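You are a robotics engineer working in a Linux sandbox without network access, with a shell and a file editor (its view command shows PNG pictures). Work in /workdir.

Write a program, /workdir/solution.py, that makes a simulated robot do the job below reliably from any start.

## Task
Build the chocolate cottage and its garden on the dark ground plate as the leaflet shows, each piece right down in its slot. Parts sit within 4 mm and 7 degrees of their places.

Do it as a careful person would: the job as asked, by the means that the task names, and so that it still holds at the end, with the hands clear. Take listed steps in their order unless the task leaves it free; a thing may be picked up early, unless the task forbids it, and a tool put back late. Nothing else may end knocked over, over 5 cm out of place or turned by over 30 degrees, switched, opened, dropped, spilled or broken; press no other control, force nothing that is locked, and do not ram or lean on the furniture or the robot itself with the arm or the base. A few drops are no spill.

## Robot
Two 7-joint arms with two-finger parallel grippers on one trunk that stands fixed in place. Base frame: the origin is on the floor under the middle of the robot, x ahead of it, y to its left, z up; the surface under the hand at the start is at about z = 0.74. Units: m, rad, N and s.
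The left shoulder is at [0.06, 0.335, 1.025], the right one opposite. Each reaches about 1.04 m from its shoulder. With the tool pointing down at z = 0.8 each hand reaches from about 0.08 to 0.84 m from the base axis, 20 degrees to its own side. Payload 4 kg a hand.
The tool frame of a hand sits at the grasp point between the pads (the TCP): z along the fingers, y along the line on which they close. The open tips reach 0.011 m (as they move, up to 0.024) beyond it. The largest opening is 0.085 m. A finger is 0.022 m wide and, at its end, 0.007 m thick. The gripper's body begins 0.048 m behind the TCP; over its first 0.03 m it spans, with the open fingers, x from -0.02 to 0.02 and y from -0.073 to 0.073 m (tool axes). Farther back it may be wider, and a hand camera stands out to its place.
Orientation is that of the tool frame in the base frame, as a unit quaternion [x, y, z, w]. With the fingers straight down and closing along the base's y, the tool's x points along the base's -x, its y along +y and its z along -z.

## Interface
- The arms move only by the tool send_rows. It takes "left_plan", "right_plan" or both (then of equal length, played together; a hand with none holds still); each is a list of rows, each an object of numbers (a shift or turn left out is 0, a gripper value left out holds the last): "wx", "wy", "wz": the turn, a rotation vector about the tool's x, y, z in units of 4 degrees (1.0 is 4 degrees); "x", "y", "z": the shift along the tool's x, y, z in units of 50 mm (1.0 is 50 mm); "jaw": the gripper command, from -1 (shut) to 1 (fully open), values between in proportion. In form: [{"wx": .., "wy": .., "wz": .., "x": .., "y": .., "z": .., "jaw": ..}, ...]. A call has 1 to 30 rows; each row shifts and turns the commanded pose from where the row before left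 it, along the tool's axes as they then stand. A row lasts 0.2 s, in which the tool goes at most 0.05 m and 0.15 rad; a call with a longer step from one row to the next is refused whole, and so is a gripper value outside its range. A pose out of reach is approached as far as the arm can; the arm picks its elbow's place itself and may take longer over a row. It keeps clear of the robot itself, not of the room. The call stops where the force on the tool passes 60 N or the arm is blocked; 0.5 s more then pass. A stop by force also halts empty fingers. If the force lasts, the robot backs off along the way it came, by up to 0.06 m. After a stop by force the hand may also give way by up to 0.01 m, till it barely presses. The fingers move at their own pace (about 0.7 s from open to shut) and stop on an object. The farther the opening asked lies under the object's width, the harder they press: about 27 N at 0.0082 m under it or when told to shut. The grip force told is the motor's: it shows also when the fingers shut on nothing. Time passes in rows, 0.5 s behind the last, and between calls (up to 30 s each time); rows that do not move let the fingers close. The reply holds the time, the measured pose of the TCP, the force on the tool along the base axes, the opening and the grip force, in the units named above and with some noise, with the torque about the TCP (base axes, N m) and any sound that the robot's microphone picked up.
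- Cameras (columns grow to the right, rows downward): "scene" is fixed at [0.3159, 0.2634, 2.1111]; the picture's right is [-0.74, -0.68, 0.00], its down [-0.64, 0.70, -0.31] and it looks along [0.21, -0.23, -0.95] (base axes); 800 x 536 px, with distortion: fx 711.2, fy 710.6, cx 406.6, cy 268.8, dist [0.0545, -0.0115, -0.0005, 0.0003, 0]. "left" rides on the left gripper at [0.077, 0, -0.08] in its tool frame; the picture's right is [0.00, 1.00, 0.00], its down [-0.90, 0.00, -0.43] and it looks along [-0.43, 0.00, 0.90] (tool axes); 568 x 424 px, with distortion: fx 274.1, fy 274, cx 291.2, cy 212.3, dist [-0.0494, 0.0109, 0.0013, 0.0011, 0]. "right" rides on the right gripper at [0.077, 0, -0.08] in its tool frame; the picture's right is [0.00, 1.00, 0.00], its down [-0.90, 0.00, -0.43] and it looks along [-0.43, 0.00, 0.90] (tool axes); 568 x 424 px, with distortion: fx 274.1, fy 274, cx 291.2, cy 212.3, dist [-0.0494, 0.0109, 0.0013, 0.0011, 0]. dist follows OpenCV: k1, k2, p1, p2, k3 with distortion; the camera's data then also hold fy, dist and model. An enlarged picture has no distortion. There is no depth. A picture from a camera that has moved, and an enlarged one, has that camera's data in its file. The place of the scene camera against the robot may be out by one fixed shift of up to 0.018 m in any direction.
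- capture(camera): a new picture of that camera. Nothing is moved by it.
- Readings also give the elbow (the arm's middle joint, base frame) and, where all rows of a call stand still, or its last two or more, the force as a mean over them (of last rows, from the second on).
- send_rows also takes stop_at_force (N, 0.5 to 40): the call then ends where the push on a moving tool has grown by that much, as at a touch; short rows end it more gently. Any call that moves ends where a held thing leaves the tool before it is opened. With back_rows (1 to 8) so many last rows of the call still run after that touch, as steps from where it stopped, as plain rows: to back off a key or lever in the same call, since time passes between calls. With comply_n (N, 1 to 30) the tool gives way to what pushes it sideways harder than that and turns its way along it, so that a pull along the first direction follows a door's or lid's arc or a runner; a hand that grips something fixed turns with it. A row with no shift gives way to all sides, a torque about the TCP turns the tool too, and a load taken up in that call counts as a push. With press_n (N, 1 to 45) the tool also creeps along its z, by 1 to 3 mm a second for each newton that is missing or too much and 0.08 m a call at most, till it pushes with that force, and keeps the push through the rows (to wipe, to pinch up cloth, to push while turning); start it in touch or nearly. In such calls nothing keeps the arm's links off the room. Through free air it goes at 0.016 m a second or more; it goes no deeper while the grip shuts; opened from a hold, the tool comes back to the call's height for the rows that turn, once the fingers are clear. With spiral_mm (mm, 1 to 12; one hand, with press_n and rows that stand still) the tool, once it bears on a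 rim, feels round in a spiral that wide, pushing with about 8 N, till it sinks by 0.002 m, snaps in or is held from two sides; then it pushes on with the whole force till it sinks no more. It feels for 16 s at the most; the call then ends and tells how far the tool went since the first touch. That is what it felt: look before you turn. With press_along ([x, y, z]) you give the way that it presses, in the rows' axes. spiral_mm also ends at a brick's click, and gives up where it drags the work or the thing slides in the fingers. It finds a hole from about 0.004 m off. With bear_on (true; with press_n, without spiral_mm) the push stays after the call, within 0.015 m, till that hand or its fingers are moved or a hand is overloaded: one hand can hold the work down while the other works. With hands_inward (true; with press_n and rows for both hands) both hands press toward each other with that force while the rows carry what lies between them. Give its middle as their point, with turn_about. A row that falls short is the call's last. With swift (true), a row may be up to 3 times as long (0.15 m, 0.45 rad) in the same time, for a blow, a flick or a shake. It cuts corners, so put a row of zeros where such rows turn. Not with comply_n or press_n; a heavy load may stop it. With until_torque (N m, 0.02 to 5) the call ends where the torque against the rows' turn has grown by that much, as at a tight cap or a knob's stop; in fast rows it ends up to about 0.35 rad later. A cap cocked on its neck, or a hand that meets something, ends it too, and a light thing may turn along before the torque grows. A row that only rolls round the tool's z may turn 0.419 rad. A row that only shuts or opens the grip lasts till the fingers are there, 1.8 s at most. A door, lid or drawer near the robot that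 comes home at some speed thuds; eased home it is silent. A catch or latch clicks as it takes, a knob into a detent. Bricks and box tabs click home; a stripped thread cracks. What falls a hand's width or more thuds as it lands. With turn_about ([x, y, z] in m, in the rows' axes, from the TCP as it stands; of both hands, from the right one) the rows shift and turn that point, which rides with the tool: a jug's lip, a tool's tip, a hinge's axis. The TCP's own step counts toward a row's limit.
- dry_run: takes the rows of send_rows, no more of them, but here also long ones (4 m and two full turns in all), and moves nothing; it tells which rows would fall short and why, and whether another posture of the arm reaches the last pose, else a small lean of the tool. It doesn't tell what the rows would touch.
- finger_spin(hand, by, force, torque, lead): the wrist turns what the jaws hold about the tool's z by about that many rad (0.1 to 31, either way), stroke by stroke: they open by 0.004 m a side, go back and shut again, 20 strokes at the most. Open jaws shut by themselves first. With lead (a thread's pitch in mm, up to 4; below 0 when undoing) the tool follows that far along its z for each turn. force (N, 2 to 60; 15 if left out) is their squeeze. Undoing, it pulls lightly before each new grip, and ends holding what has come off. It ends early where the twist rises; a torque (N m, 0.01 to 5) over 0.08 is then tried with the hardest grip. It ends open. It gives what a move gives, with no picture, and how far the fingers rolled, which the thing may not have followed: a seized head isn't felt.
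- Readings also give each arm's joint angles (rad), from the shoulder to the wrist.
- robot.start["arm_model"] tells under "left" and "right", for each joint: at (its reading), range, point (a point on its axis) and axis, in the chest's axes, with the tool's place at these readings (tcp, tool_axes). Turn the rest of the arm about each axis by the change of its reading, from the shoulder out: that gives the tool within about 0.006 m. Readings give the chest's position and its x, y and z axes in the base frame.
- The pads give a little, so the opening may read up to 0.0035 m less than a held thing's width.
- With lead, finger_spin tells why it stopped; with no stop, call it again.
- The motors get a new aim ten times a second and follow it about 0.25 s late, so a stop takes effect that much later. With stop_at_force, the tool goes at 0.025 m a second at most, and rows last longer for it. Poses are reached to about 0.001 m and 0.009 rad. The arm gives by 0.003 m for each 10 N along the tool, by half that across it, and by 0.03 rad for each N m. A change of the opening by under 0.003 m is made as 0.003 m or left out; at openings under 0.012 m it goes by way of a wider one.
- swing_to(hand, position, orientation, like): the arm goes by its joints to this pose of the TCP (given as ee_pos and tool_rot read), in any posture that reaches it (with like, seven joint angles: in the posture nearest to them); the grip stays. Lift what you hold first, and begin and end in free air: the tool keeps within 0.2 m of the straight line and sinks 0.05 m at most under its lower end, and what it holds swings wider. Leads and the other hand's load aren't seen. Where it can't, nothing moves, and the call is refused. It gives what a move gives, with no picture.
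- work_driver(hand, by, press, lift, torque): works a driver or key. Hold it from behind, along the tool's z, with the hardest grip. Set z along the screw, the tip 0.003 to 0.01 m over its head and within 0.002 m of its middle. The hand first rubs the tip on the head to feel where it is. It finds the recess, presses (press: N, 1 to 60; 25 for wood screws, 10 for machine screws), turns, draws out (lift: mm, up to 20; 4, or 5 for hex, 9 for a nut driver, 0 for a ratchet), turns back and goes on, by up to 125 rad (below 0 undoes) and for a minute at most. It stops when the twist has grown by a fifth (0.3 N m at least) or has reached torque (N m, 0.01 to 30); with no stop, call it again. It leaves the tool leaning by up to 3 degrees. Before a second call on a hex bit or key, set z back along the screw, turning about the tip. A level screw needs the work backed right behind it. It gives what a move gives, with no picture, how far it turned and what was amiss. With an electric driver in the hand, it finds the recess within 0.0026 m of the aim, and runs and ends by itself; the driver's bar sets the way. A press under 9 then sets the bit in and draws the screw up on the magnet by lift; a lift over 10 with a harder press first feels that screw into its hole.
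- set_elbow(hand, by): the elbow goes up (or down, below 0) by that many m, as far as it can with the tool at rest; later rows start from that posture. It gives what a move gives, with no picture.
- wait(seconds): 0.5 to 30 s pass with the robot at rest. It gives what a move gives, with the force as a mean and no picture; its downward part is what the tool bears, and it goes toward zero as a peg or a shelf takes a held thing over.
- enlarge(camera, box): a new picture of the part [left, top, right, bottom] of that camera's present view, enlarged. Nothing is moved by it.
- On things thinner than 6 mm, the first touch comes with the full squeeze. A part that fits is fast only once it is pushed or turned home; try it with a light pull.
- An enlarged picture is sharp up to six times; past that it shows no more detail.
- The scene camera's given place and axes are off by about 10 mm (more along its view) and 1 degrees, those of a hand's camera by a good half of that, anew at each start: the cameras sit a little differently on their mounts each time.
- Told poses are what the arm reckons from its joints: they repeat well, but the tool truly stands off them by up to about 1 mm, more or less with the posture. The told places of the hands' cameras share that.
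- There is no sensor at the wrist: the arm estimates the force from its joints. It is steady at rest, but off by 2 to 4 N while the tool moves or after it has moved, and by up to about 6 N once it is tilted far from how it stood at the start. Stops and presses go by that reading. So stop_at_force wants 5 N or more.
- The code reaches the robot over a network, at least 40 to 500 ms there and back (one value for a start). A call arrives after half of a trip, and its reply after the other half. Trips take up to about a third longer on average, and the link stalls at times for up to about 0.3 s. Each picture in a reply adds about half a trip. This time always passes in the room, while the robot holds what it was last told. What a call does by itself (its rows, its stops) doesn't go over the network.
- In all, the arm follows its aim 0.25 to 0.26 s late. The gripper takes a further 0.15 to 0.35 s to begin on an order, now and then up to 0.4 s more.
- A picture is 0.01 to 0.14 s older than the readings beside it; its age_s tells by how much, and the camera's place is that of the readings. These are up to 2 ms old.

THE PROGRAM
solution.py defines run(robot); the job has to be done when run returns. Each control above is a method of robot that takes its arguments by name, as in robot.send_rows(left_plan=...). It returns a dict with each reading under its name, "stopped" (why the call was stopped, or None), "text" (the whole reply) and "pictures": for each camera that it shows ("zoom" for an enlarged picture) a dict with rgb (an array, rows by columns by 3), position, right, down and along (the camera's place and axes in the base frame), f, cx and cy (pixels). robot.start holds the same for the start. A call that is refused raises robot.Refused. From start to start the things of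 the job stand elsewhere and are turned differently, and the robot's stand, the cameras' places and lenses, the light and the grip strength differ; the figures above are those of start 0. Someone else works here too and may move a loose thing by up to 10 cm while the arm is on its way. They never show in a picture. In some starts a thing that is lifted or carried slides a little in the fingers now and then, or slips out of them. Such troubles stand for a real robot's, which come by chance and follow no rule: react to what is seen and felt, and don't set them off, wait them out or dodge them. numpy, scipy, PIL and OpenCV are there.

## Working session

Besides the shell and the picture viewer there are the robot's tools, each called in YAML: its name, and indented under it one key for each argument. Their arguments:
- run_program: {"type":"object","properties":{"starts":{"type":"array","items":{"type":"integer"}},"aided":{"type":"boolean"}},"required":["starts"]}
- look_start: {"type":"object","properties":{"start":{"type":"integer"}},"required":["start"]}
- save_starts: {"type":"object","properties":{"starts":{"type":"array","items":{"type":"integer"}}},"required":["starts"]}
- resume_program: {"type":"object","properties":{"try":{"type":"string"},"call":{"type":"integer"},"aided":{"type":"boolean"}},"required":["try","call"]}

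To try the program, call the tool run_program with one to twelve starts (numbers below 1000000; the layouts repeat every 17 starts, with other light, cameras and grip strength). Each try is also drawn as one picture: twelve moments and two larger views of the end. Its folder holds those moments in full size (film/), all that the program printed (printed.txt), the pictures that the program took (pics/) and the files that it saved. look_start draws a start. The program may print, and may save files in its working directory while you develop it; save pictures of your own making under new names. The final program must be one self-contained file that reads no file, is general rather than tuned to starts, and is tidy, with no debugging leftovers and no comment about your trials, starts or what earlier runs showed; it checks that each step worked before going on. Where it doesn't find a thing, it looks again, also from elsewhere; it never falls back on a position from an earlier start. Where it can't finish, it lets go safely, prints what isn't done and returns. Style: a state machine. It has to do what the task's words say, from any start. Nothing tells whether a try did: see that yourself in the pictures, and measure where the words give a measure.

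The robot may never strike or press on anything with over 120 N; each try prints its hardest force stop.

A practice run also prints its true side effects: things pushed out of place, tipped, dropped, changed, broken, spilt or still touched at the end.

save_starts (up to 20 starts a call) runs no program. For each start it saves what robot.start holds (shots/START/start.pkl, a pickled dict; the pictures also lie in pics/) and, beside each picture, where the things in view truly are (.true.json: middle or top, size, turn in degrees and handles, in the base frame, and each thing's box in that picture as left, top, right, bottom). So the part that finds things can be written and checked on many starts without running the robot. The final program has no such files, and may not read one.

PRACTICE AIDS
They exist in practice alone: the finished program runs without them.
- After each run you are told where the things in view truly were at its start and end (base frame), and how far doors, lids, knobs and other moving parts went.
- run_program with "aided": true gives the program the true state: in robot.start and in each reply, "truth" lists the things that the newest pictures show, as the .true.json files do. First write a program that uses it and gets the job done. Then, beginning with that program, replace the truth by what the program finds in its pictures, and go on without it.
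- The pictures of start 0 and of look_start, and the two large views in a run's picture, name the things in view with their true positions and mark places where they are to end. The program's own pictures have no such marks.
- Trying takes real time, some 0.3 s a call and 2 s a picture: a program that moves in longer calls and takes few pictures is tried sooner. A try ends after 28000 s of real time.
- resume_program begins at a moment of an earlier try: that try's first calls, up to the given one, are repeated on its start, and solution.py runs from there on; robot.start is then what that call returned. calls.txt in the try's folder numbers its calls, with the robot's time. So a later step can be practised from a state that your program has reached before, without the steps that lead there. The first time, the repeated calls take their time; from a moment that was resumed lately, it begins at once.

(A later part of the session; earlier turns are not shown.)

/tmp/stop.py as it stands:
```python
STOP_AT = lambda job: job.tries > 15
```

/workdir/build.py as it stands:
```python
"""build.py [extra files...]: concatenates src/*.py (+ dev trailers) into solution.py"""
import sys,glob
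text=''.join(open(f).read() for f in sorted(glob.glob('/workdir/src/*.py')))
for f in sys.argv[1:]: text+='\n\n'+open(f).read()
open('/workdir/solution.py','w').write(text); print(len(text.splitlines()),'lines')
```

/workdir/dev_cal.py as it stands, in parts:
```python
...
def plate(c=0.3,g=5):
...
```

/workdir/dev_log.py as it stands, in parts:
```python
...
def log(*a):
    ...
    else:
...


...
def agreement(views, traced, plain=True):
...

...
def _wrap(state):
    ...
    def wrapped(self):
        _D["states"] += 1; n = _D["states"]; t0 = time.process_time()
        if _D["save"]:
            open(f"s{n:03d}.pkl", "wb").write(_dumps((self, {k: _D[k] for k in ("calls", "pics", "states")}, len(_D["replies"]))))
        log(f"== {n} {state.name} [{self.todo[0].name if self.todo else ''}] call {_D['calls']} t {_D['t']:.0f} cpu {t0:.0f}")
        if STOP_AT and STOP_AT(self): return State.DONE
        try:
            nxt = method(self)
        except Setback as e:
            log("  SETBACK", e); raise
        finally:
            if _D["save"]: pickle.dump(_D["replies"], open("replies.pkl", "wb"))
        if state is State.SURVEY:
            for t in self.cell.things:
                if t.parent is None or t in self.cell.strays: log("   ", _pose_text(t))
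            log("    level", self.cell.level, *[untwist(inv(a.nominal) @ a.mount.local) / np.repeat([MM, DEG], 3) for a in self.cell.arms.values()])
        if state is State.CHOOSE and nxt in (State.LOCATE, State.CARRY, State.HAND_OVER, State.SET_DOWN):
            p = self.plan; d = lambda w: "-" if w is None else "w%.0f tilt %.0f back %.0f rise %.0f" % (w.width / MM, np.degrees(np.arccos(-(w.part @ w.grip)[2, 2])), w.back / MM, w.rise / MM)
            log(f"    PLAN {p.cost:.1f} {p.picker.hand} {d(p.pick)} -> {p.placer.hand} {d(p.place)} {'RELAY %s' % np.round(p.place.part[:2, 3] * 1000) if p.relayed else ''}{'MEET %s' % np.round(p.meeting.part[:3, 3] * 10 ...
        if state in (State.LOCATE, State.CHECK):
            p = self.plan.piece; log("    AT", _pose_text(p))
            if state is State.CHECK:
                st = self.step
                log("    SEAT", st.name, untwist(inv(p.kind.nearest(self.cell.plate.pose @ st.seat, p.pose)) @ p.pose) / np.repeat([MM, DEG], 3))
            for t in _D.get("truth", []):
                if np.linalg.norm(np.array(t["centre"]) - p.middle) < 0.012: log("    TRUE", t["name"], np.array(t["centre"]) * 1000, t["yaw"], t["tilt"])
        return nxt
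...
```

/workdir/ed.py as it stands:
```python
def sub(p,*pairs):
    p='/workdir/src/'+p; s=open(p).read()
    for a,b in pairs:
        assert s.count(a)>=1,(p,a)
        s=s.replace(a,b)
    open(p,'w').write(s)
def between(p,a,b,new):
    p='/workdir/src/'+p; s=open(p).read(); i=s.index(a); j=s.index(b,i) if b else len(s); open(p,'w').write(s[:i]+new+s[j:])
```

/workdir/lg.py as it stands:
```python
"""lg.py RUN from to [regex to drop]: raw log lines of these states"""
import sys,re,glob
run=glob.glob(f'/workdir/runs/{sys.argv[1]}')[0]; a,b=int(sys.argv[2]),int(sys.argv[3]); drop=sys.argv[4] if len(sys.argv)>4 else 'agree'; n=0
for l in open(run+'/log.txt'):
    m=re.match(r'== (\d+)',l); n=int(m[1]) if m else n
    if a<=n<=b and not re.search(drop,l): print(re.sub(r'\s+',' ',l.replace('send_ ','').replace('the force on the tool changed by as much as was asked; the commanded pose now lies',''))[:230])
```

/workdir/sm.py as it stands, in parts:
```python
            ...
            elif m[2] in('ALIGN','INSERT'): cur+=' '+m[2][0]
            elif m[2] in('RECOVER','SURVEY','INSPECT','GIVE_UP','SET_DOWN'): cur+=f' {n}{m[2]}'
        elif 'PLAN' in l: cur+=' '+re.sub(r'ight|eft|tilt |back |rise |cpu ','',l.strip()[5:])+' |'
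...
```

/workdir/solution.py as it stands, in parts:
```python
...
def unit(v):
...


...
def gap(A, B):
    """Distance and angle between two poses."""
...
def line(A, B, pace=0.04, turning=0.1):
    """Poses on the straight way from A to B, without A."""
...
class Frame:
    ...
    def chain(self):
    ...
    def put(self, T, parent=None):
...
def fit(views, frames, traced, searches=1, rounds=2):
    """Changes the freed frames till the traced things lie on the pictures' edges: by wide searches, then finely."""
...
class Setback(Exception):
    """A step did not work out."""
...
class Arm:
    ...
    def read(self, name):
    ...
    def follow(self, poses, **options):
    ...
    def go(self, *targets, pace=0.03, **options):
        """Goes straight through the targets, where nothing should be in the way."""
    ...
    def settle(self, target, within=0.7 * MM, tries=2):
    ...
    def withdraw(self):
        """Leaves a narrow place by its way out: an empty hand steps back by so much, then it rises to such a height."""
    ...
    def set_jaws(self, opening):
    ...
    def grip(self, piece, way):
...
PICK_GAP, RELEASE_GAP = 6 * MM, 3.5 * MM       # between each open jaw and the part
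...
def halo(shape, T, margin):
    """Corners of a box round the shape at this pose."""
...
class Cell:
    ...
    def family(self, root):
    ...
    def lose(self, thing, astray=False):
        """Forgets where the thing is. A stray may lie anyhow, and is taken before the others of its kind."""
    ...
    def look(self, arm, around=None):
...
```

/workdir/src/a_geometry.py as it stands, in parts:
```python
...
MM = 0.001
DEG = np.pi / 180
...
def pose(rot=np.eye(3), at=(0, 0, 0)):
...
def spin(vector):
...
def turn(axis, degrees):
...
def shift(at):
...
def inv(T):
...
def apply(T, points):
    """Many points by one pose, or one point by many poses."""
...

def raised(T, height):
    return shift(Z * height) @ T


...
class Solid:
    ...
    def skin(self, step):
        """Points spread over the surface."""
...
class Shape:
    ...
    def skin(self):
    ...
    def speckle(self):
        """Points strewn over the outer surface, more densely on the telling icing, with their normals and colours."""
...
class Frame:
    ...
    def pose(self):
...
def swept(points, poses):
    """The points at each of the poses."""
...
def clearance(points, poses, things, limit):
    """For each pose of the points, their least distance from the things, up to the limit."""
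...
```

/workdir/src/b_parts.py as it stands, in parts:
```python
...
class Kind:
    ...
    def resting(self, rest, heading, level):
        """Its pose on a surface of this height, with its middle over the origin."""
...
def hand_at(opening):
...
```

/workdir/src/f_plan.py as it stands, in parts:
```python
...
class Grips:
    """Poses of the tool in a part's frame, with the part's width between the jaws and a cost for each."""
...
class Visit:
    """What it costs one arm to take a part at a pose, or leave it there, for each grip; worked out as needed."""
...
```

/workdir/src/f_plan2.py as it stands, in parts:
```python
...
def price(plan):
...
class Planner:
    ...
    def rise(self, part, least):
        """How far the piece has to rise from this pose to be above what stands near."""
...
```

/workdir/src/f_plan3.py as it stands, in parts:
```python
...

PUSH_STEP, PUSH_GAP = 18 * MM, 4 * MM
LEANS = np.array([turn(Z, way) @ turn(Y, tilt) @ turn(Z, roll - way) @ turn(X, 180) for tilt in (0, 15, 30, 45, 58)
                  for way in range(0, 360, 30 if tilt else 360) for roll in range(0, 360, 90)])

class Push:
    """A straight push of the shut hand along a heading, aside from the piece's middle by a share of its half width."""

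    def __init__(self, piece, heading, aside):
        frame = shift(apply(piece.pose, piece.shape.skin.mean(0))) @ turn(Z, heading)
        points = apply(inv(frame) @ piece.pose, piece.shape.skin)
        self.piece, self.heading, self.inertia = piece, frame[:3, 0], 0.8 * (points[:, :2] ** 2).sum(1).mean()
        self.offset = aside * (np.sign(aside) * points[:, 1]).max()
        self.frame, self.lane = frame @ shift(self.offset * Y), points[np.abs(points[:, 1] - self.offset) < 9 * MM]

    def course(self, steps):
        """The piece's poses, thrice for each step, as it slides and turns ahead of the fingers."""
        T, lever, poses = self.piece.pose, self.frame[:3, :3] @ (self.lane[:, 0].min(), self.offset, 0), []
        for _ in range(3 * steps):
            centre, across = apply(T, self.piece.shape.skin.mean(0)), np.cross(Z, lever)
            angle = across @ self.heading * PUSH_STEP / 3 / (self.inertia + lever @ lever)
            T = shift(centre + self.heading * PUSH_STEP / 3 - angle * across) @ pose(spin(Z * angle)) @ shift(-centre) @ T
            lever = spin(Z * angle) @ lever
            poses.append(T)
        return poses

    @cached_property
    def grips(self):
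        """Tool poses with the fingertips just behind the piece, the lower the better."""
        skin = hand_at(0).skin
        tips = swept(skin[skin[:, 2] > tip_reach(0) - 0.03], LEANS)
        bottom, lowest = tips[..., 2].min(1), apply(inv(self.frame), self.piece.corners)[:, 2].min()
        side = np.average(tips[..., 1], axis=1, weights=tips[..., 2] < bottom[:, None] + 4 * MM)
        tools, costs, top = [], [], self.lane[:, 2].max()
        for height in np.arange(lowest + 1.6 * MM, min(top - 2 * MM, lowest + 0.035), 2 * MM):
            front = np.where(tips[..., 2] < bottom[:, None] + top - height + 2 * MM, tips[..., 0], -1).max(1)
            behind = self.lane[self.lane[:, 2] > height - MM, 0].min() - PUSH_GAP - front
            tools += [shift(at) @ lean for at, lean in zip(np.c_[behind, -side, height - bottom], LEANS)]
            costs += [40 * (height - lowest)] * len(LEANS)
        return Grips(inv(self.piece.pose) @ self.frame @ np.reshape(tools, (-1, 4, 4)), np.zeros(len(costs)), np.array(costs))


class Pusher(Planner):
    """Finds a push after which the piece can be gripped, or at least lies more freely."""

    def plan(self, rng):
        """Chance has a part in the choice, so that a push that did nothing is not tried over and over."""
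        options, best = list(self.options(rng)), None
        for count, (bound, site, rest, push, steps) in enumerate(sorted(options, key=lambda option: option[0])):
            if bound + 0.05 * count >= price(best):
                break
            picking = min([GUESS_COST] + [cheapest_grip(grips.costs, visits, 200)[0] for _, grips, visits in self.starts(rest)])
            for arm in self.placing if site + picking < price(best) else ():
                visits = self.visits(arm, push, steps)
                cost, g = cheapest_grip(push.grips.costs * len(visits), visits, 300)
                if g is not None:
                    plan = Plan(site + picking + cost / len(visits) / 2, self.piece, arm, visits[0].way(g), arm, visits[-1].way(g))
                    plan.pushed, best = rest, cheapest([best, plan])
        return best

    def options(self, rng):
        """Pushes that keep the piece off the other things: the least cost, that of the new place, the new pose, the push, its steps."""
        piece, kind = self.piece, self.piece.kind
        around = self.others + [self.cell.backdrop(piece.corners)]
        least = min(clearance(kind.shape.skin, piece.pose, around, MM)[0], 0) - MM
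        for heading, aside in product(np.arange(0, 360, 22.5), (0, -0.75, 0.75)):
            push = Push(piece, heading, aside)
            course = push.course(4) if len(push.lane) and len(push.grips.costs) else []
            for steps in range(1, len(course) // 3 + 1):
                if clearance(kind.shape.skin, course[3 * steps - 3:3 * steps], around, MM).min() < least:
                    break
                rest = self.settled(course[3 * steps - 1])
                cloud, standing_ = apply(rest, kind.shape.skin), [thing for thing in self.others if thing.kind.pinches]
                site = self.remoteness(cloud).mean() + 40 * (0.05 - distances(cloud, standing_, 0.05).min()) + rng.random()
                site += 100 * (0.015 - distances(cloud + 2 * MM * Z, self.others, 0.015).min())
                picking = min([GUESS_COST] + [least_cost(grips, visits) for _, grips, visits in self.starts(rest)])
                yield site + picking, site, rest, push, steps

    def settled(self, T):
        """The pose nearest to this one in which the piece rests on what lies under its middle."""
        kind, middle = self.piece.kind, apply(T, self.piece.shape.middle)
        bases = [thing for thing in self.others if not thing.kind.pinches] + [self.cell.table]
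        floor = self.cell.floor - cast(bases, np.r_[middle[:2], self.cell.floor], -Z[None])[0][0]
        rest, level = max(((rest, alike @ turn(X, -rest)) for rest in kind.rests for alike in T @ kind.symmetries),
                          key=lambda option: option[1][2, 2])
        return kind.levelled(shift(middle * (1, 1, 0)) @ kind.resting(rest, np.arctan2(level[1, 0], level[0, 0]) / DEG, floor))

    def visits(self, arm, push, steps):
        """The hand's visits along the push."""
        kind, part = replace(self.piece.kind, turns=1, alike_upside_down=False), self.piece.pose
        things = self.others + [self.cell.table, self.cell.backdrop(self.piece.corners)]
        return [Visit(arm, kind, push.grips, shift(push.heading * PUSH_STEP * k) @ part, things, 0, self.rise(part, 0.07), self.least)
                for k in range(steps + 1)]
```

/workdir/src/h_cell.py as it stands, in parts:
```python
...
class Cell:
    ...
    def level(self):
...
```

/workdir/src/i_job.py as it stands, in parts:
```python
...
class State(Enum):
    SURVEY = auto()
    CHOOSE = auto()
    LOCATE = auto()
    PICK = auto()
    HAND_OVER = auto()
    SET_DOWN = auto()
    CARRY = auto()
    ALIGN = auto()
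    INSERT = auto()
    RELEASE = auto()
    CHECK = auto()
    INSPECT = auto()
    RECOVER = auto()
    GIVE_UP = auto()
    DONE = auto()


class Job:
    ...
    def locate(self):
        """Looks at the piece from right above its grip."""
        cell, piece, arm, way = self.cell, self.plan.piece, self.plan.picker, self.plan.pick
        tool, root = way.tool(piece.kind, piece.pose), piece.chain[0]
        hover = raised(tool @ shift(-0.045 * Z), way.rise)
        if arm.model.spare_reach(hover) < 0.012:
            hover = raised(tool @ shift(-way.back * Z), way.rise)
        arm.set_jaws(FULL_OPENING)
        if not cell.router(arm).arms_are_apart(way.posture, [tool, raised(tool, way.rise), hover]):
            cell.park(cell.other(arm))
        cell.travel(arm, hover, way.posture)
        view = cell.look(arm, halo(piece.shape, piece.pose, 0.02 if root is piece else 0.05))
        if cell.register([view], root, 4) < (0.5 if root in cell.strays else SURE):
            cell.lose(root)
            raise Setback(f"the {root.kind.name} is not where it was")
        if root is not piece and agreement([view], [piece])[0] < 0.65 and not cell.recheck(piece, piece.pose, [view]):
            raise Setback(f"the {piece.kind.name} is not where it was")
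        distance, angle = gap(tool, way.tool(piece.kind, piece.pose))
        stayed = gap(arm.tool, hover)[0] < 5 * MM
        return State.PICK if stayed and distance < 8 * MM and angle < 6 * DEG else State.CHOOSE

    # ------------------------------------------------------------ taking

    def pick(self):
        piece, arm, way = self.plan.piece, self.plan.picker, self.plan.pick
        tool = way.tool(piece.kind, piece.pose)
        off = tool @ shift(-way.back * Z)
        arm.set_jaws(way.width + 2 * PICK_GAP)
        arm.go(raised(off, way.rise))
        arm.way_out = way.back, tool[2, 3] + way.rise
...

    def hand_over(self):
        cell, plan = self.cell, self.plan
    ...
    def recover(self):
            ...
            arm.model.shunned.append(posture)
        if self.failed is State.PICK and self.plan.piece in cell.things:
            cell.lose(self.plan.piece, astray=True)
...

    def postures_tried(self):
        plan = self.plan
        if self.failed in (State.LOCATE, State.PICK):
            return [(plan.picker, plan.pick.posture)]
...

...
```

```bash
cd /workdir; export OMP_NUM_THREADS=1; (timeout 570 python3 dev_push.py 17 35 77 111 130 162 > /tmp/a.txt 2>&1 &  timeout 570 python3 dev_push.py 114 131 148 30 40 > /tmp/b.txt 2>&1; wait); cat /tmp/a.txt /tmp/b.txt
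```

```text
## 17 back gable [795. 119.  12.] t92 y-89
   push 8.9 l w0 t15 b0 by [33. 14.] z 17.6 expect [817. 116.   4.] t90 y68 got [801. 110.  14.] t92 y-109 cpu 33
   PLAN 8.1 l w76 t14 b0 r w8 t45 b0 cpu 11
## 35 front gable [811. 161.   4.] t90 y-176
   push 9.2 l w0 t30 b0 by [13. 13.] z 5.4 expect [816. 174.   4.] t90 y13 got [811. 163.   4.] t90 y-175 cpu 5
   push 9.1 l w0 t30 b0 by [13. 13.] z 5.4 expect [817. 176.   4.] t90 y15 got [815. 170.   4.] t90 y-171 cpu 3
   PLAN 9.3 l w76 t45 b0 r w8 t30 b0 cpu 3
## 77 wafer roll [ 811. -465.    5.] t90 y-27
   push 3.6 r w0 t30 b0 by [-51.  51.] z 5.5 expect [ 760. -414.    5.] t90 y-27 got [ 762. -426.    5.] t90 y156 cpu 30
   PLAN 4.0 r w11 t15 b0 r w11 t15 b0 cpu 4
## 111 wafer roll [ 700. -117.   22.] t90 y-107
   push 9.5 r w0 t45 b0 by [33. 14.] z 24.5 expect [ 728. -113.   22.] t90 y-89 got [ 708. -120.   22.] t90 y-93 cpu 38
   push 10.4 r w0 t30 b0 by [18.  0.] z 22.5 expect [ 726. -118.   22.] t90 y-91 got [ 708. -119.   22.] t90 y-93 cpu 30
   push 9.5 r w0 t30 b0 by [18.  0.] z 22.5 expect [ 726. -118.   22.] t90 y-92 got [ 708. -118.   22.] t90 y-93 cpu 26
   push 10.1 r w0 t30 b0 by [18.  0.] z 22.5 expect [ 726. -117.   22.] t90 y-92 got [ 708. -117.   22.] t90 y-93 cpu 31
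   push 9.6 r w0 t30 b0 by [18.  0.] z 22.5 expect [ 726. -116.   22.] t90 y-92 got [ 709. -117.   22.] t90 y-93 cpu 31
   push 9.8 r w0 t30 b0 by [18.  0.] z 20.5 expect [ 727. -115.   22.] t90 y-92 got [ 715. -115.   22.] t90 y-94 cpu 34
## 130 lower tree half [658.  18.  20.] t90 y-43
   push 5.3 l w0 t30 b0 by [-54.   0.] z 20.7 expect [604.  18.  20.] t90 y-43 got [615.  28.  20.] t90 y-68 cpu 19
   PLAN 10.2 r w28 t45 b0 l w6 t45 b0 cpu 76
## 162 wafer roll [756. -74.  50.] t121 y-64
   push 16.9 r w0 t30 b0 by [13. 13.] z 24.6 expect [768. -61.  22.] t90 y-64 got [759. -70.  51.] t122 y-66 cpu 19
   NONE cpu 41
## 114 toadstool hat [646. -95.  37.] t61 y71
   NONE cpu 128
## 131 toadstool hat [720. -13.  26.] t0 y-30
   push 17.0 l w0 t45 b0 by [  0. -18.] z 22.1 expect [714. -24.  27.] t0 y-56 got [719. -22.  27.] t0 y-33 cpu 53
   NONE cpu 68
## 148 toadstool hat [768.  20.  26.] t0 y174
   push 17.3 l w0 t30 b0 by [  0. -18.] z 22.1 expect [762.   8.  27.] t0 y150 got [767.  15.  27.] t0 y171 cpu 44
   NONE cpu 73
## 30 upper tree half [ 719. -160.   67.] t9 y-50
   push 7.4 r w0 t15 b0 by [ 25. -25.] z 46.6 expect [ 748. -175.   20.] t90 y153 got [ 760. -176.   20.] t90 y-59 cpu 18
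   PLAN 8.0 r w28 t0 b0 l w6 t30 b0 cpu 7
## 40 right roof [ 737. -123.  100.] t60 y-105
   push 9.5 r w0 t15 b35 by [-7. 17.] z 72.6 expect [ 732. -118.   26.] t0 y-120 got [ 734. -119.   95.] t60 y-128 cpu 12
   push 17.9 r w0 t30 b0 by [ 0. 18.] z 63.0 expect [ 733. -112.   26.] t0 y-142 got [ 734. -118.   95.] t61 y-130 cpu 11
   push 18.0 r w0 t15 b35 by [ 0. 18.] z 72.8 expect [ 732. -111.   26.] t0 y-145 got [ 734. -112.   95.] t63 y-145 cpu 11
   push 18.4 r w0 t30 b0 by [13. 13.] z 86.9 expect [ 742. -110.   26.] t0 y-159 got [ 735. -108.   95.] t65 y-156 cpu 8
   push 9.1 r w0 t30 b0 by [25. 25.] z 91.1 expect [ 744. -101.   26.] t0 y175 got [733. -89.  79.] t82 y146 cpu 11
   PLAN 8.3 r w57 t63 b35 l w57 t57 b35 cpu 3
```

```bash
cd /workdir; python3 - <<'E'
from ed import *
between('f_plan3.py',"class Push:","class Pusher(Planner):",'''class Push:
    """A straight push of the shut hand along a heading, aside from the piece's middle by a share of its half width."""

    def __init__(self, piece, heading, aside):
        cloud = apply(piece.pose, np.vstack([piece.shape.skin, piece.shape.speckle[0]]))
        frame = shift(cloud.mean(0)) @ turn(Z, heading)
        self.piece, self.frame = piece, frame @ shift(aside * Y * (np.sign(aside) * apply(inv(frame), cloud)[:, 1]).max())
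        self.points = apply(inv(self.frame), cloud)
        self.lane = self.points[np.abs(self.points[:, 1]) < LANE]

    def course(self):
        """The piece's poses, six for each step, as it slides and turns ahead of the fingers."""
        T, poses, inertia = np.eye(4), [], 0.8 * self.points[:, :2].var(0).sum()
        for front in self.lane[:, 0].min() + PUSH_STEP / 6 * np.arange(1, 6 * PUSH_STEPS + 1):
            cloud = apply(T, self.points)
            touch, centre = cloud[(cloud[:, 0] + (np.abs(cloud[:, 1]) > LANE)).argmin()], cloud.mean(0)
            depth, across = max(front - touch[0], 0) * (abs(touch[1]) <= LANE), np.cross(Z, touch - centre)
            angle = across[0] * depth / (inertia + across @ across)
            T = shift(centre + depth * X - angle * across) @ pose(spin(Z * angle)) @ shift(-centre) @ T
            poses.append(self.frame @ T @ inv(self.frame) @ self.piece.pose)
        return np.reshape(poses, (PUSH_STEPS, 6, 4, 4))

    @cached_property
    def grips(self):
        """Tool poses with the fingertips just behind the piece, the lower the better."""
        tips = swept(np.vstack([solid.skin(2 * MM) for solid in hand_at(0).solids[:4]]), LEANS)
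        bottom, lowest = tips[..., 2].min(1), self.points[:, 2].min()
        side = np.average(tips[..., 1], axis=1, weights=tips[..., 2] < bottom[:, None] + 4 * MM)
        levels, (x, _, z) = lowest + MM * np.arange(90), self.lane.T
        rears, tools, costs = np.where(np.abs(z - levels[:, None]) < 1.5 * MM, x, 1).min(1), [], []
        for height in np.arange(lowest + 1.6 * MM, min(z.max() - 2.5 * MM, lowest + 0.035), 2 * MM):
            layers = np.minimum(np.rint((tips[..., 2] - bottom[:, None] + height - lowest) / MM).astype(int), len(levels) - 1)
            behind = (rears[layers] - tips[..., 0]).min(1) - PUSH_GAP
            tools += [shift(at) @ lean for at, lean in zip(np.c_[behind, -side, height - bottom], LEANS)]
            costs += [100 * (height - lowest)] * len(LEANS)
        return Grips(inv(self.piece.pose) @ self.frame @ np.reshape(tools, (-1, 4, 4)), np.zeros(len(costs)), np.array(costs))


''')
sub('f_plan3.py',("PUSH_STEP, PUSH_GAP = 18 * MM, 4 * MM\n","PUSH_STEP, PUSH_STEPS = 16 * MM, 5\nPUSH_GAP, LANE = 3.5 * MM, 8 * MM      # the fingers come down so far behind the piece, and touch it so far to each side\n"),
("""        for heading, aside in product(np.arange(0, 360, 22.5), (0, -0.75, 0.75)):
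            push = Push(piece, heading, aside)
            course = push.course(4) if len(push.lane) and len(push.grips.costs) else []
            for steps in range(1, len(course) // 3 + 1):
                if clearance(kind.shape.skin, course[3 * steps - 3:3 * steps], around, MM).min() < least:
                    break
                rest = self.settled(course[3 * steps - 1])
""","""        for heading, aside in product(np.arange(0, 360, 22.5) + yaw(self.cell.plate.pose), (0, -0.65, 0.65)):
            push = Push(piece, heading, aside)
            for steps, poses in enumerate(push.course() if len(push.lane) else (), 1):
                if clearance(kind.shape.skin, poses[1::2], around, MM).min() < least:
                    break
                rest = self.settled(poses[-1])
"""),
("kind.resting(rest, np.arctan2(level[1, 0], level[0, 0]) / DEG, floor))","kind.resting(rest, yaw(level), floor))"),
("""        return [Visit(arm, kind, push.grips, shift(push.heading * PUSH_STEP * k) @ part, things, 0, self.rise(part, 0.07), self.least)
                for k in range(steps + 1)]""","""        return [Visit(arm, kind, push.grips, shift(push.frame[:3, 0] * length) @ part, things, 0, self.rise(part, 0.07), self.least)
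                for length in np.linspace(0, PUSH_GAP + steps * PUSH_STEP, steps + 1)]"""),
("for arm in self.placing if site + picking < price(best) else ():","for arm in self.placing if site + picking < price(best) and len(push.grips.costs) else ():"),
("cost / len(visits) / 2","cost / len(visits)"))
sub('a_geometry.py',('def raised(T, height):','def yaw(T):\n    return np.arctan2(T[1, 0], T[0, 0]) / DEG\n\n\ndef raised(T, height):'))
E
grep -n "yaw\|arctan2" src/*.py | head; export OMP_NUM_THREADS=1; (timeout 570 python3 dev_push.py 026_start51:40 17 35 111 162 > /tmp/a.txt 2>&1 &  timeout 570 python3 dev_push.py 026_start56:131 131 148 40 > /tmp/b.txt 2>&1; wait); cat /tmp/a.txt /tmp/b.txt
```

```text
src/a_geometry.py:88:def yaw(T):
src/a_geometry.py:89:    return np.arctan2(T[1, 0], T[0, 0]) / DEG
src/f_plan3.py:72:        for heading, aside in product(np.arange(0, 360, 22.5) + yaw(self.cell.plate.pose), (0, -0.65, 0.65)):
src/f_plan3.py:91:        return kind.levelled(shift(middle * (1, 1, 0)) @ kind.resting(rest, yaw(level), floor))
## 026_start51:40 left wall [842.  40.  16.] t69 y-87
   push 8.9 l w0 t45 b0 by [39. 74.] z 5.9 expect [844.  89.   5.] t90 y-30 got [845.  85.   8.] t85 y-46 cpu 17
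   PLAN 9.5 l w63 t45 b0 r w8 t15 b0 cpu 15
## 17 back gable [795. 119.  12.] t92 y-89
   push 8.4 l w0 t30 b0 by [-1. 35.] z 5.6 expect [785. 141.  16.] t90 y111 got [786. 133.  15.] t89 y-72 cpu 17
   PLAN 8.8 l w76 t47 b0 r w8 t45 b0 cpu 9
## 35 front gable [811. 161.   4.] t90 y-176
   push 11.3 l w0 t45 b0 by [15. 13.] z 5.4 expect [818. 173.   4.] t90 y11 got [816. 172.   4.] t90 y-168 cpu 5
   PLAN 7.7 l w76 t45 b0 r w8 t30 b0 cpu 2
## 111 wafer roll [ 700. -117.   22.] t90 y-107
   push 17.2 r w0 t45 b0 by [-19.   4.] z 18.5 expect [ 684. -114.   22.] t90 y-108 got [ 685. -113.   22.] t90 y-108 cpu 42
   push 18.4 r w0 t58 b0 by [-19.   4.] z 22.5 expect [ 670. -109.   22.] t90 y-109 got [ 671. -109.   22.] t90 y-109 cpu 61
   NONE cpu 162
## 162 wafer roll [756. -74.  50.] t121 y-64
   push 19.0 r w0 t58 b0 by [-18.   6.] z 20.6 expect [743. -72.  22.] t90 y-77 got [760. -67.  22.] t90 y-73 cpu 43
   NONE cpu 43
## 026_start56:131 lower tree half [ 759. -126.   13.] t103 y-70
   push 6.9 r w0 t30 b0 by [83. 11.] z 19.1 expect [804. -93.   2.] t90 y166 got [ 770. -123.   11.] t99 y-65 cpu 11
   PLAN 11.1 r w28 t20 b0 l w6 t45 b0 cpu 12
## 131 toadstool hat [720. -13.  26.] t0 y-30
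   push 18.7 l w0 t45 b0 by [ -8. -18.] z 22.1 expect [711. -26.  27.] t0 y-41 got [717. -21.  27.] t0 y-32 cpu 69
   NONE cpu 96
## 148 toadstool hat [768.  20.  26.] t0 y174
   NONE cpu 116
## 40 right roof [ 737. -123.  100.] t60 y-105
   push 11.4 r w0 t15 b35 by [19.  5.] z 76.6 expect [ 752. -123.   26.] t0 y-110 got [ 751. -126.  100.] t64 y-113 cpu 12
   push 9.6 r w0 t45 b35 by [-19.   2.] z 71.9 expect [ 735. -122.   26.] t0 y-114 got [ 748. -125.   99.] t65 y-116 cpu 10
   push 9.3 r w0 t45 b35 by [-19.   2.] z 73.2 expect [ 733. -121.   26.] t0 y-118 got [ 743. -123.   98.] t65 y-119 cpu 10
   push 12.2 r w0 t15 b0 by [ 17. -10.] z 82.2 expect [ 758. -128.   26.] t0 y-116 got [ 756. -128.   99.] t69 y-114 cpu 7
   PLAN 12.1 l w57 t73 b35 l w57 t30 b0 RELAY cpu 22
```

```bash
cd /workdir; python3 - <<'E'
from ed import *
between('i_job.py',"    def pick(self):","    def hand_over(self):",'''    def approach(self, opening):
        """Brings the hand down to the piece, with a last look at it on the way."""
        piece, arm, way = self.plan.piece, self.plan.picker, self.plan.pick
        tool = way.tool(piece.kind, piece.pose)
        off = tool @ shift(-way.back * Z)
        arm.set_jaws(opening)
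        arm.go(raised(off, way.rise))
        arm.way_out = way.back, tool[2, 3] + way.rise
        arm.go(raised(off, 0.04 * (not way.back)), pace=4 * MM, stop_at_force=10)
        view = self.cell.look(arm, halo(piece.shape, piece.pose, 0.02))
        fit([view], [view.station], self.cell.family(piece.chain[0]))
        share, count = agreement([view], [piece])
        if share < 0.35 and count > 15:
            self.cell.lose(piece.chain[0])
            raise Setback(f"the {piece.kind.name} is no longer where it was")
        arm.go(raised(off, 0.012 * (not way.back)), tool, pace=4 * MM, stop_at_force=10)
        arm.settle(tool)

    def pick(self):
        self.approach(self.plan.pick.width + 2 * PICK_GAP)
        self.plan.picker.grip(self.plan.piece, self.plan.pick)
        self.plan.picker.withdraw()
        return self.onward

    def push(self):
        """Pushes a piece that cannot be gripped as it lies; it has then to be found anew."""
        plan, piece, arm = self.plan, self.plan.piece, self.plan.picker
        stroke = (plan.place.part - plan.pick.part)[:3, 3]
        self.approach(0)
        piece.put(plan.pushed)
        self.cell.lose(piece, astray=True)
        arm.way_out = plan.place.back, arm.way_out[1]
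        arm.follow(line(arm.tool, shift(stroke) @ arm.tool, 3 * MM), stop_at_force=8)
        arm.go(shift(-PUSH_GAP * unit(stroke)) @ arm.tool)
        arm.withdraw()
        return State.CHOOSE

''')
sub('i_job.py',("    PICK = auto()\n","    PICK = auto()\n    PUSH = auto()\n"),
("""        stayed = gap(arm.tool, hover)[0] < 5 * MM
        return State.PICK if stayed and distance < 8 * MM and angle < 6 * DEG else State.CHOOSE
""","""        if gap(arm.tool, hover)[0] > 5 * MM or distance > 8 * MM or angle > 6 * DEG:
            return State.CHOOSE
        return State.PICK if self.plan.pushed is None else State.PUSH
"""),
("if self.failed is State.PICK and self.plan.piece","if self.failed in (State.PICK, State.PUSH) and self.plan.piece"),
("if self.failed in (State.LOCATE, State.PICK):","if self.failed in (State.LOCATE, State.PICK, State.PUSH):"))
E
sed -i "s/{'RELAY %s'/{'PUSH %s ' % np.round((p.place.part - p.pick.part)[:2, 3] * 1000) if p.pushed is not None else ''}{'RELAY %s'/" dev_log.py; sed -i "s/'GIVE_UP','SET_DOWN'/'GIVE_UP','SET_DOWN','PUSH'/" sm.py
cat > mkresume.py <<'E'
"""mkresume.py RUN STATE [trailers]: builds solution.py to resume at that state; prints the call number"""
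import sys,base64,re,subprocess
run,n=sys.argv[1],int(sys.argv[2])
b=open(f'/workdir/runs/{run}/s{n:03d}.pkl','rb').read()
open('/tmp/resume.py','w').write('RESUME = %r\n'%base64.b64encode(b).decode())
subprocess.run(['python3','/workdir/build.py','/workdir/dev_log.py','/tmp/resume.py',*sys.argv[3:]])
print([l for l in open(f'/workdir/runs/{run}/log.txt') if l.startswith(f'== {n} ')], len(b))
E
echo 'STOP_AT = lambda job: job.tries > 20 or job.todo[0].name == "chimney"' > /tmp/stop.py; python3 mkresume.py 026_start51 40 /tmp/stop.py; tail -3 runs/026_start51/calls.txt
```

```text
2892 lines
['== 40 CHOOSE [left wall] call 257 t 521 cpu 70\n'] 19755
255 511.6 s enlarge
256 521.1 s swing_to
257 521.3 s enlarge
```

resume_program:
  try: "026_start51"
  call: 257

```text
start 51: the program ran to its end; ended at 1058 s after 187 calls; force stops 0; side effects: none; picture: runs/027_start51/film.png
truly, at the start (base frame, m): chocolate ground plate middle [0.722, -0.071, 0.748], turned -95.0 degrees; chocolate gable middle [0.709, 0.341, 0.792], turned -82.0 degrees; chocolate gable middle [0.66, 0.334, 0.792], turned -82.0 degrees; chocolate side wall middle [0.61, 0.327, 0.775], turned -82.0 degrees; chocolate side wall middle [0.561, 0.32, 0.775], turned -82.0 degrees; pink chocolate door middle [0.578, 0.201, 0.77], turned -82.0 degrees; chocolate chimney middle [0.711, 0.22, 0.799], turned -82.0 degrees; toadstool stalk middle [0.642, 0.21, 0.76], turned -82.0 degrees; lower tree half middle [0.662, -0.295, 0.787], turned -98.0 degrees; upper tree half middle [0.65, -0.384, 0.794], turned -98.0 degrees; chocolate fence middle [0.613, -0.288, 0.762], turned -98.0 degrees; chocolate fence middle [0.6, -0.377, 0.762], turned -98.0 degrees; chocolate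 fence middle [0.563, -0.281, 0.762], turned -98.0 degrees; chocolate roof middle [0.789, -0.274, 0.749], turned -93.0 degrees; chocolate roof middle [0.832, -0.379, 0.749], turned -111.0 degrees; wafer roll middle [0.726, -0.507, 0.745], turned -119.0 degrees
truly, at the end (base frame, m): chocolate ground plate middle [0.722, -0.071, 0.748], turned -95.0 degrees; chocolate gable middle [0.698, -0.073, 0.8], turned -95.0 degrees; chocolate gable middle [0.79, -0.083, 0.796], turned -95.0 degrees; chocolate side wall middle [0.747, -0.045, 0.779], turned -5.0 degrees; chocolate side wall middle [0.74, -0.112, 0.779], turned -5.0 degrees; pink chocolate door middle [0.578, 0.201, 0.77], turned -82.0 degrees; chocolate chimney middle [0.711, 0.22, 0.799], turned -82.0 degrees; toadstool stalk middle [0.642, 0.21, 0.76], turned -82.0 degrees; lower tree half middle [0.662, -0.295, 0.787], turned -98.0 degrees; upper tree half middle [0.65, -0.384, 0.794], turned -98.0 degrees; chocolate fence middle [0.613, -0.288, 0.762], turned -98.0 degrees; chocolate fence middle [0.6, -0.377, 0.762], turned -98.0 degrees; chocolate fence middle [0.563, -0.281, 0.762], turned -98.0 degrees; chocolate roof middle [0.789, -0.274, 0.749], turned -93.0 degrees; chocolate roof middle [0.832, -0.379, 0.749], turned -111.0 degrees; wafer roll middle [0.726, -0.507, 0.745], turned -119.0 degrees
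Setback in LOCATE: the side wall is not where it was
END t 1057.6 calls 444 pics 69 cpu 148
```

```bash
cd /workdir; python3 sm.py '027_start51' | cut -c1-400; python3 lg.py 027_start51 40 200 | grep -v "swing\|MEASURE" | head -150
```

```text
# 027_start51
40 left wall t0: 8.8 l w0 45 0 70 -> l w0 45 0 70 PUSH [39. 74.]  16.2 | !!41 SETBACK the side wall is not where it was 42RECOVER
43 left wall t541: 44SURVEY
45 left wall t876: 7.2 l w63 0 0 76 -> r w8 15 0 116 MEET [654.  67. 818.] 29.7 | 121/4.0 A 67/1.1 67/1.1 67/0.4 I 64/1.9 A 64/1.0 66/0.5 I 63/0.5 A 66/0.9 67/0.8 I 62/1.0 A 61/1.1 61/0.2 I 55/0.3 A 55/1.1 56/0.4 I 11/0.5 A I -0/0.1
== 40 CHOOSE [left wall] call 257 t 0 cpu 1 
 PLAN 8.8 left w0 tilt 45 back 0 rise 70 -> left w0 tilt 45 back 0 rise 70 PUSH [39. 74.] cpu 16.2 
== 41 LOCATE [left wall] call 257 t 0 cpu 17 
 259 l n4 [820.8 15.3 874.3] F [ 0. 1. -1.] open 85.3 0.0 t 541 
 SETBACK the side wall is not where it was 
== 42 RECOVER [left wall] call 260 t 541 cpu 17 
== 43 CHOOSE [left wall] call 260 t 541 cpu 17 
== 44 SURVEY [left wall] call 260 t 541 cpu 17 
 261 l n4 [774.8 35.2 960.1] F [ 1. 1. -1.] open 85.3 0.0 t 543 
 264 r n1 [774.7 -85.8 919.7] F [ 0. 1. -0.] open 85.3 0.1 t 552 
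 267 l n3 [732.7 181. 969.7] F [ 1. -0. -1.] open 85.3 0.2 t 558 
 274 l n3 [739.7 18.4 971.1] F [ 1. 1. -1.] open 85.3 0.2 t 590 
 277 r n3 [ 350.9 -390.4 1070. ] F [ 0. -2. 0.] open 85.3 0.1 t 594 
 278 r n3 [ 301.7 -381.2 1120.9] F [2. 1. 1.] open 85.3 0.1 t 595 
 283 r n6 [ 714.2 -95.2 1014.4] F [0. 1. 0.] open 85.3 0.0 t 628 
 288 l n6 [ 622.1 163.7 1029.2] F [ 0. -1. 0.] open 85.3 0.0 t 660 
 291 l n2 [625.1 97.1 919.4] F [ 1. -0. -0.] open 85.3 0.0 t 688 
 292 l n2 [579.8 117.1 920.3] F [ 1. -1. -0.] open 85.3 0.1 t 690 
 296 r n3 [ 673.2 -141.2 970.1] F [-0. -1. -0.] open 85.3 0.0 t 700 
 303 l n3 [ 654. 249. 1006.2] F [-0. 0. -1.] open 85.3 0.1 t 722 
 306 r n3 [771.7 -66.6 954.3] F [-2. 0. 0.] open 85.3 0.1 t 736 
 308 r n3 [ 400.1 -399.6 1020.6] F [-2. 1. 2.] open 85.3 0.1 t 744 
 310 l n3 [723.6 112. 921.8] F [ 1. 0. -2.] open 85.3 0.1 t 755 
 312 l n2 [675.6 126.9 920.1] F [ 1. -1. -1.] open 85.3 0.1 t 758 
 318 l n6 [814.8 174.6 901.9] F [-0. -0. -1.] open 85.3 0.1 t 792 
 327 l n2 [481.8 151. 920.5] F [ 1. -0. -1.] open 85.3 0.0 t 836 
 332 l n6 [469.8 -38.1 908.4] F [ 1. -0. -1.] open 85.3 0.1 t 858 
 336 l n3 [371.1 194.1 957.7] F [ 0. -1. -0.] open 85.3 0.0 t 864 
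 338 l n3 [628. 224.7 907.9] F [-2. 0. -1.] open 85.3 0.0 t 876 
 ground plate [723.2 -70.1 749.7] yaw -95.4 tilt 0.0 
 house rack [643.4 276.6 747.2] yaw -81.9 tilt 0.0 
 garden rack [ 608.6 -325.8 747.2] yaw -98.2 tilt 0.0 
 roof [ 791.1 -272.2 749.9] yaw -93.3 tilt 0.0 
 roof [ 834.4 -378.1 749.9] yaw -111.3 tilt 0.0 
 wafer roll [ 727.8 -505.4 746.7] yaw 61.3 tilt 90.0 
 toadstool hat [803.8 168.8 750.8] yaw -0.1 tilt 0.0 
 chimney top [792. 295. 750.3] yaw -0.2 tilt 0.0 
 side wall [548.5 91.7 745.2] yaw -71.5 tilt 90.0 
 level 0.7411652121220772 [-3.4 1.77 0.28 0.25 0.4 0.23] [-5.95 -0.42 0.95 -0.76 -0.52 -0.31] 
== 45 CHOOSE [left wall] call 339 t 876 cpu 95 
 PLAN 7.2 left w63 tilt 0 back 0 rise 76 -> right w8 tilt 15 back 0 rise 116 MEET [654. 67. 818.] cpu 29.7 
== 46 LOCATE [left wall] call 339 t 876 cpu 125 
 341 l n3 [541.9 111.4 882.2] F [0. 0. 0.] open 85.3 0.1 t 912 
 AT side wall [548.5 91.4 745.2] yaw -71.5 tilt 90.0 
== 47 PICK [left wall] call 342 t 912 cpu 125 
 343 l n1 jaw [542. 111.8 882.9] F [-0. 1. -0.] open 75.2 0.0 t 913 
 344 l n2 [541. 110.1 837.4] F [-0. 0. -1.] open 75.2 0.1 t 914 
 345 l n9 [542.2 113. 800.9] F [ 0. -0. 0.] open 75.2 0.2 t 917 
 347 l n10 [542.7 110.6 761.8] F [-0. -1. 0.] open 75.2 0.0 t 920 
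 348 l n1 [541.8 111.2 762. ] F [ 3. -0. 0.] open 75.2 0.1 t 921 
 349 l n1 jaw [541.8 111.1 762.4] F [ 2. -0. 1.] open 62.5 18.0 t 922 
 353 l n4 [542. 110.9 782.3] F [ 1. -1. -3.] open 62.5 14.3 t 927 
 354 l n2 [541.4 111.4 837. ] F [ 1. -1. -1.] open 62.5 14.2 t 928 
== 48 HAND_OVER [left wall] call 354 t 928 cpu 125 
 355 l n2 [541.3 111.2 876. ] F [ 0. 1. -1.] open 62.5 13.9 t 929 
 360 l n2 [615.1 60.4 829.6] F [-1. -1. -1.] open 62.5 14.5 t 943 
 362 r n1 [599.6 -30.4 898.3] F [-1. 1. 2.] open 85.3 0.0 t 950 
 365 r n1 jaw [599.2 -30.7 897.8] F [-1. 1. 1.] open 19.5 0.0 t 952 
 366 r n1 [609.8 -12.8 884.9] F [-4. -0. 1.] open 19.5 0.0 t 952 
 367 r n12 [626.6 17.6 857.2] F [-2. -1. 1.] open 19.5 0.1 t 956 
 368 r n1 [626. 18.5 857.7] F [-2. -1. -0.] open 19.5 0.0 t 956 
 369 r n1 jaw [626.1 18. 857.3] F [-2. -1. 0.] open 8.0 25.3 t 958 
 373 l n1 jaw [614.9 60.8 830.1] F [-1. -0. -0.] open 75.2 0.1 t 963 
 377 l n12 [590.8 109.9 872.8] F [ 0. -0. -2.] open 75.2 0.1 t 969 
== 49 CARRY [left wall] call 377 t 969 cpu 126 
 378 r n1 [626.5 17.6 877.4] F [-1. -0. -0.] open 8.0 24.9 t 970 
 383 l n1 jaw [591. 109.5 872.7] F [ 1. -0. -2.] open 85.3 0.1 t 982 
 384 l n3 [544.3 129.7 916.3] F [ 1. 1. -2.] open 85.3 0.1 t 984 
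 385 l n1 [544.6 129. 916.2] F [ 1. 1. -2.] open 85.3 0.1 t 985 
== 50 ALIGN [left wall] call 388 t 996 cpu 127 
 389 r n1 [733.5 -42.4 936.5] F [-1. -1. -0.] open 8.0 25.1 t 998 
 390 r n14 [732.4 -43.1 880.7] F [-1. -1. 0.] open 8.0 24.8 t 1002 
 391 r n1 [732.9 -42.1 882.1] F [-0. -2. 0.] open 8.0 24.4 t 1003 
 394 r n1 [732.7 -42. 881.4] F [-1. -1. 1.] open 8.0 24.4 t 1005 
 397 r n1 [734. -41.8 882.4] F [-1. -2. -1.] open 8.0 25.0 t 1008 
== 51 INSERT [left wall] call 399 t 1008 cpu 131 
 400 r n3 [734.4 -41.2 878.8] F [-1. -0. 4.] open 8.0 24.6 t 1011 
== 52 ALIGN [left wall] call 402 t 1011 cpu 132 
 403 r n2 [733.1 -42.7 878.9] F [ 1. -2. 3.] open 8.0 25.1 t 1013 
 406 r n2 [733.5 -42. 880.9] F [ 0. -1. 1.] open 8.0 24.6 t 1016 
== 53 INSERT [left wall] call 408 t 1016 cpu 134 
 409 r n3 [733.5 -41.9 877.6] F [0. 0. 2.] open 8.0 24.8 t 1018 
== 54 ALIGN [left wall] call 411 t 1018 cpu 135 
 412 r n3 [733.2 -42.5 880.5] F [-0. -1. -0.] open 8.0 24.8 t 1021 
 415 r n2 [734.2 -42.5 881.1] F [ 0. -0. -0.] open 8.0 25.2 t 1024 
== 55 INSERT [left wall] call 417 t 1024 cpu 137 
 418 r n3 [734. -41.6 876.9] F [ 1. -1. 2.] open 8.0 24.8 t 1027 
== 56 ALIGN [left wall] call 420 t 1027 cpu 138 
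 421 r n2 [730.6 -42.8 875. ] F [ 0. -1. -0.] open 8.0 25.1 t 1030 
 424 r n1 [730. -41.7 875.5] F [ 1. -2. -0.] open 8.0 24.6 t 1032 
== 57 INSERT [left wall] call 426 t 1032 cpu 141 
 427 r n3 [730.2 -41.5 869.9] F [ 0. -1. 1.] open 8.0 24.9 t 1035 
== 58 ALIGN [left wall] call 429 t 1035 cpu 142 
 430 r n2 [734.2 -42.5 870.7] F [-1. -2. 1.] open 8.0 25.1 t 1037 
 433 r n1 [735.3 -42.1 871.4] F [-2. -1. -1.] open 8.0 24.9 t 1040 
== 59 INSERT [left wall] call 435 t 1040 cpu 144 
 436 r n23 [735.6 -42.7 826.2] F [-1. -2. 2.] open 8.0 24.8 t 1046 
== 60 ALIGN [left wall] call 438 t 1046 cpu 145 
== 61 INSERT [left wall] call 438 t 1046 cpu 145 
 439 r n7 [735.5 -42.9 815.3] F [-0. -1. 3.] open 8.0 24.9 t 1050 
== 62 RELEASE [left wall] call 441 t 1050 cpu 148 
 442 r n1 jaw [735.4 -42.9 813.2] F [ 0. -4. -1.] open 14.7 0.0 t 1055 
 443 r n4 [735.7 -42.9 834.2] F [ 1. -1. 2.] open 14.7 0.0 t 1056 
 444 r n4 [734.7 -41.8 936. ] F [-0. -2. 0.] open 14.7 0.1 t 1058 
== 63 CHECK [chimney] call 444 t 1058 cpu 148 
```

```bash
cd /workdir; ls; ls runs | tail -20; wc -l src/*.py
```

```text
build.py
cal0.pkl
crop.py
dev_cal.py
dev_core.py
dev_drop.py
dev_drop2.py
dev_find.py
dev_hunts.py
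dev_hunts2.py
dev_ident.py
dev_inject.py
dev_log.py
dev_m1.py
dev_m2.py
dev_m3.py
dev_m4.py
dev_pad.py
dev_plan.py
dev_plan2.py
dev_push.py
dev_rect.py
dev_route.py
ed.py
exp1.py
exp2.py
exp3.py
exp_head.py
hunts
lg.py
lib0.py
mkresume.py
mont.py
old
pics
rect.py
replay.py
runs
shots
sm.py
solution.py
src
start0
tl.py
truth.py
v
vw.py
023_start41
023_start42
023_start43
023_start44
023_start45
023_start46
023_start47
023_start48
024_start41
025_start41
025_start46
026_start49
026_start50
026_start51
026_start52
026_start53
026_start54
026_start55
026_start56
027_start51
   311 src/a_geometry.py
   278 src/b_parts.py
    95 src/c_arm.py
   212 src/d_vision.py
   102 src/d_vision2.py
   129 src/d_vision3.py
   233 src/e_rig.py
   254 src/f_plan.py
   113 src/f_plan2.py
    98 src/f_plan3.py
   149 src/g_route.py
   377 src/h_cell.py
   400 src/i_job.py
  2751 total
```

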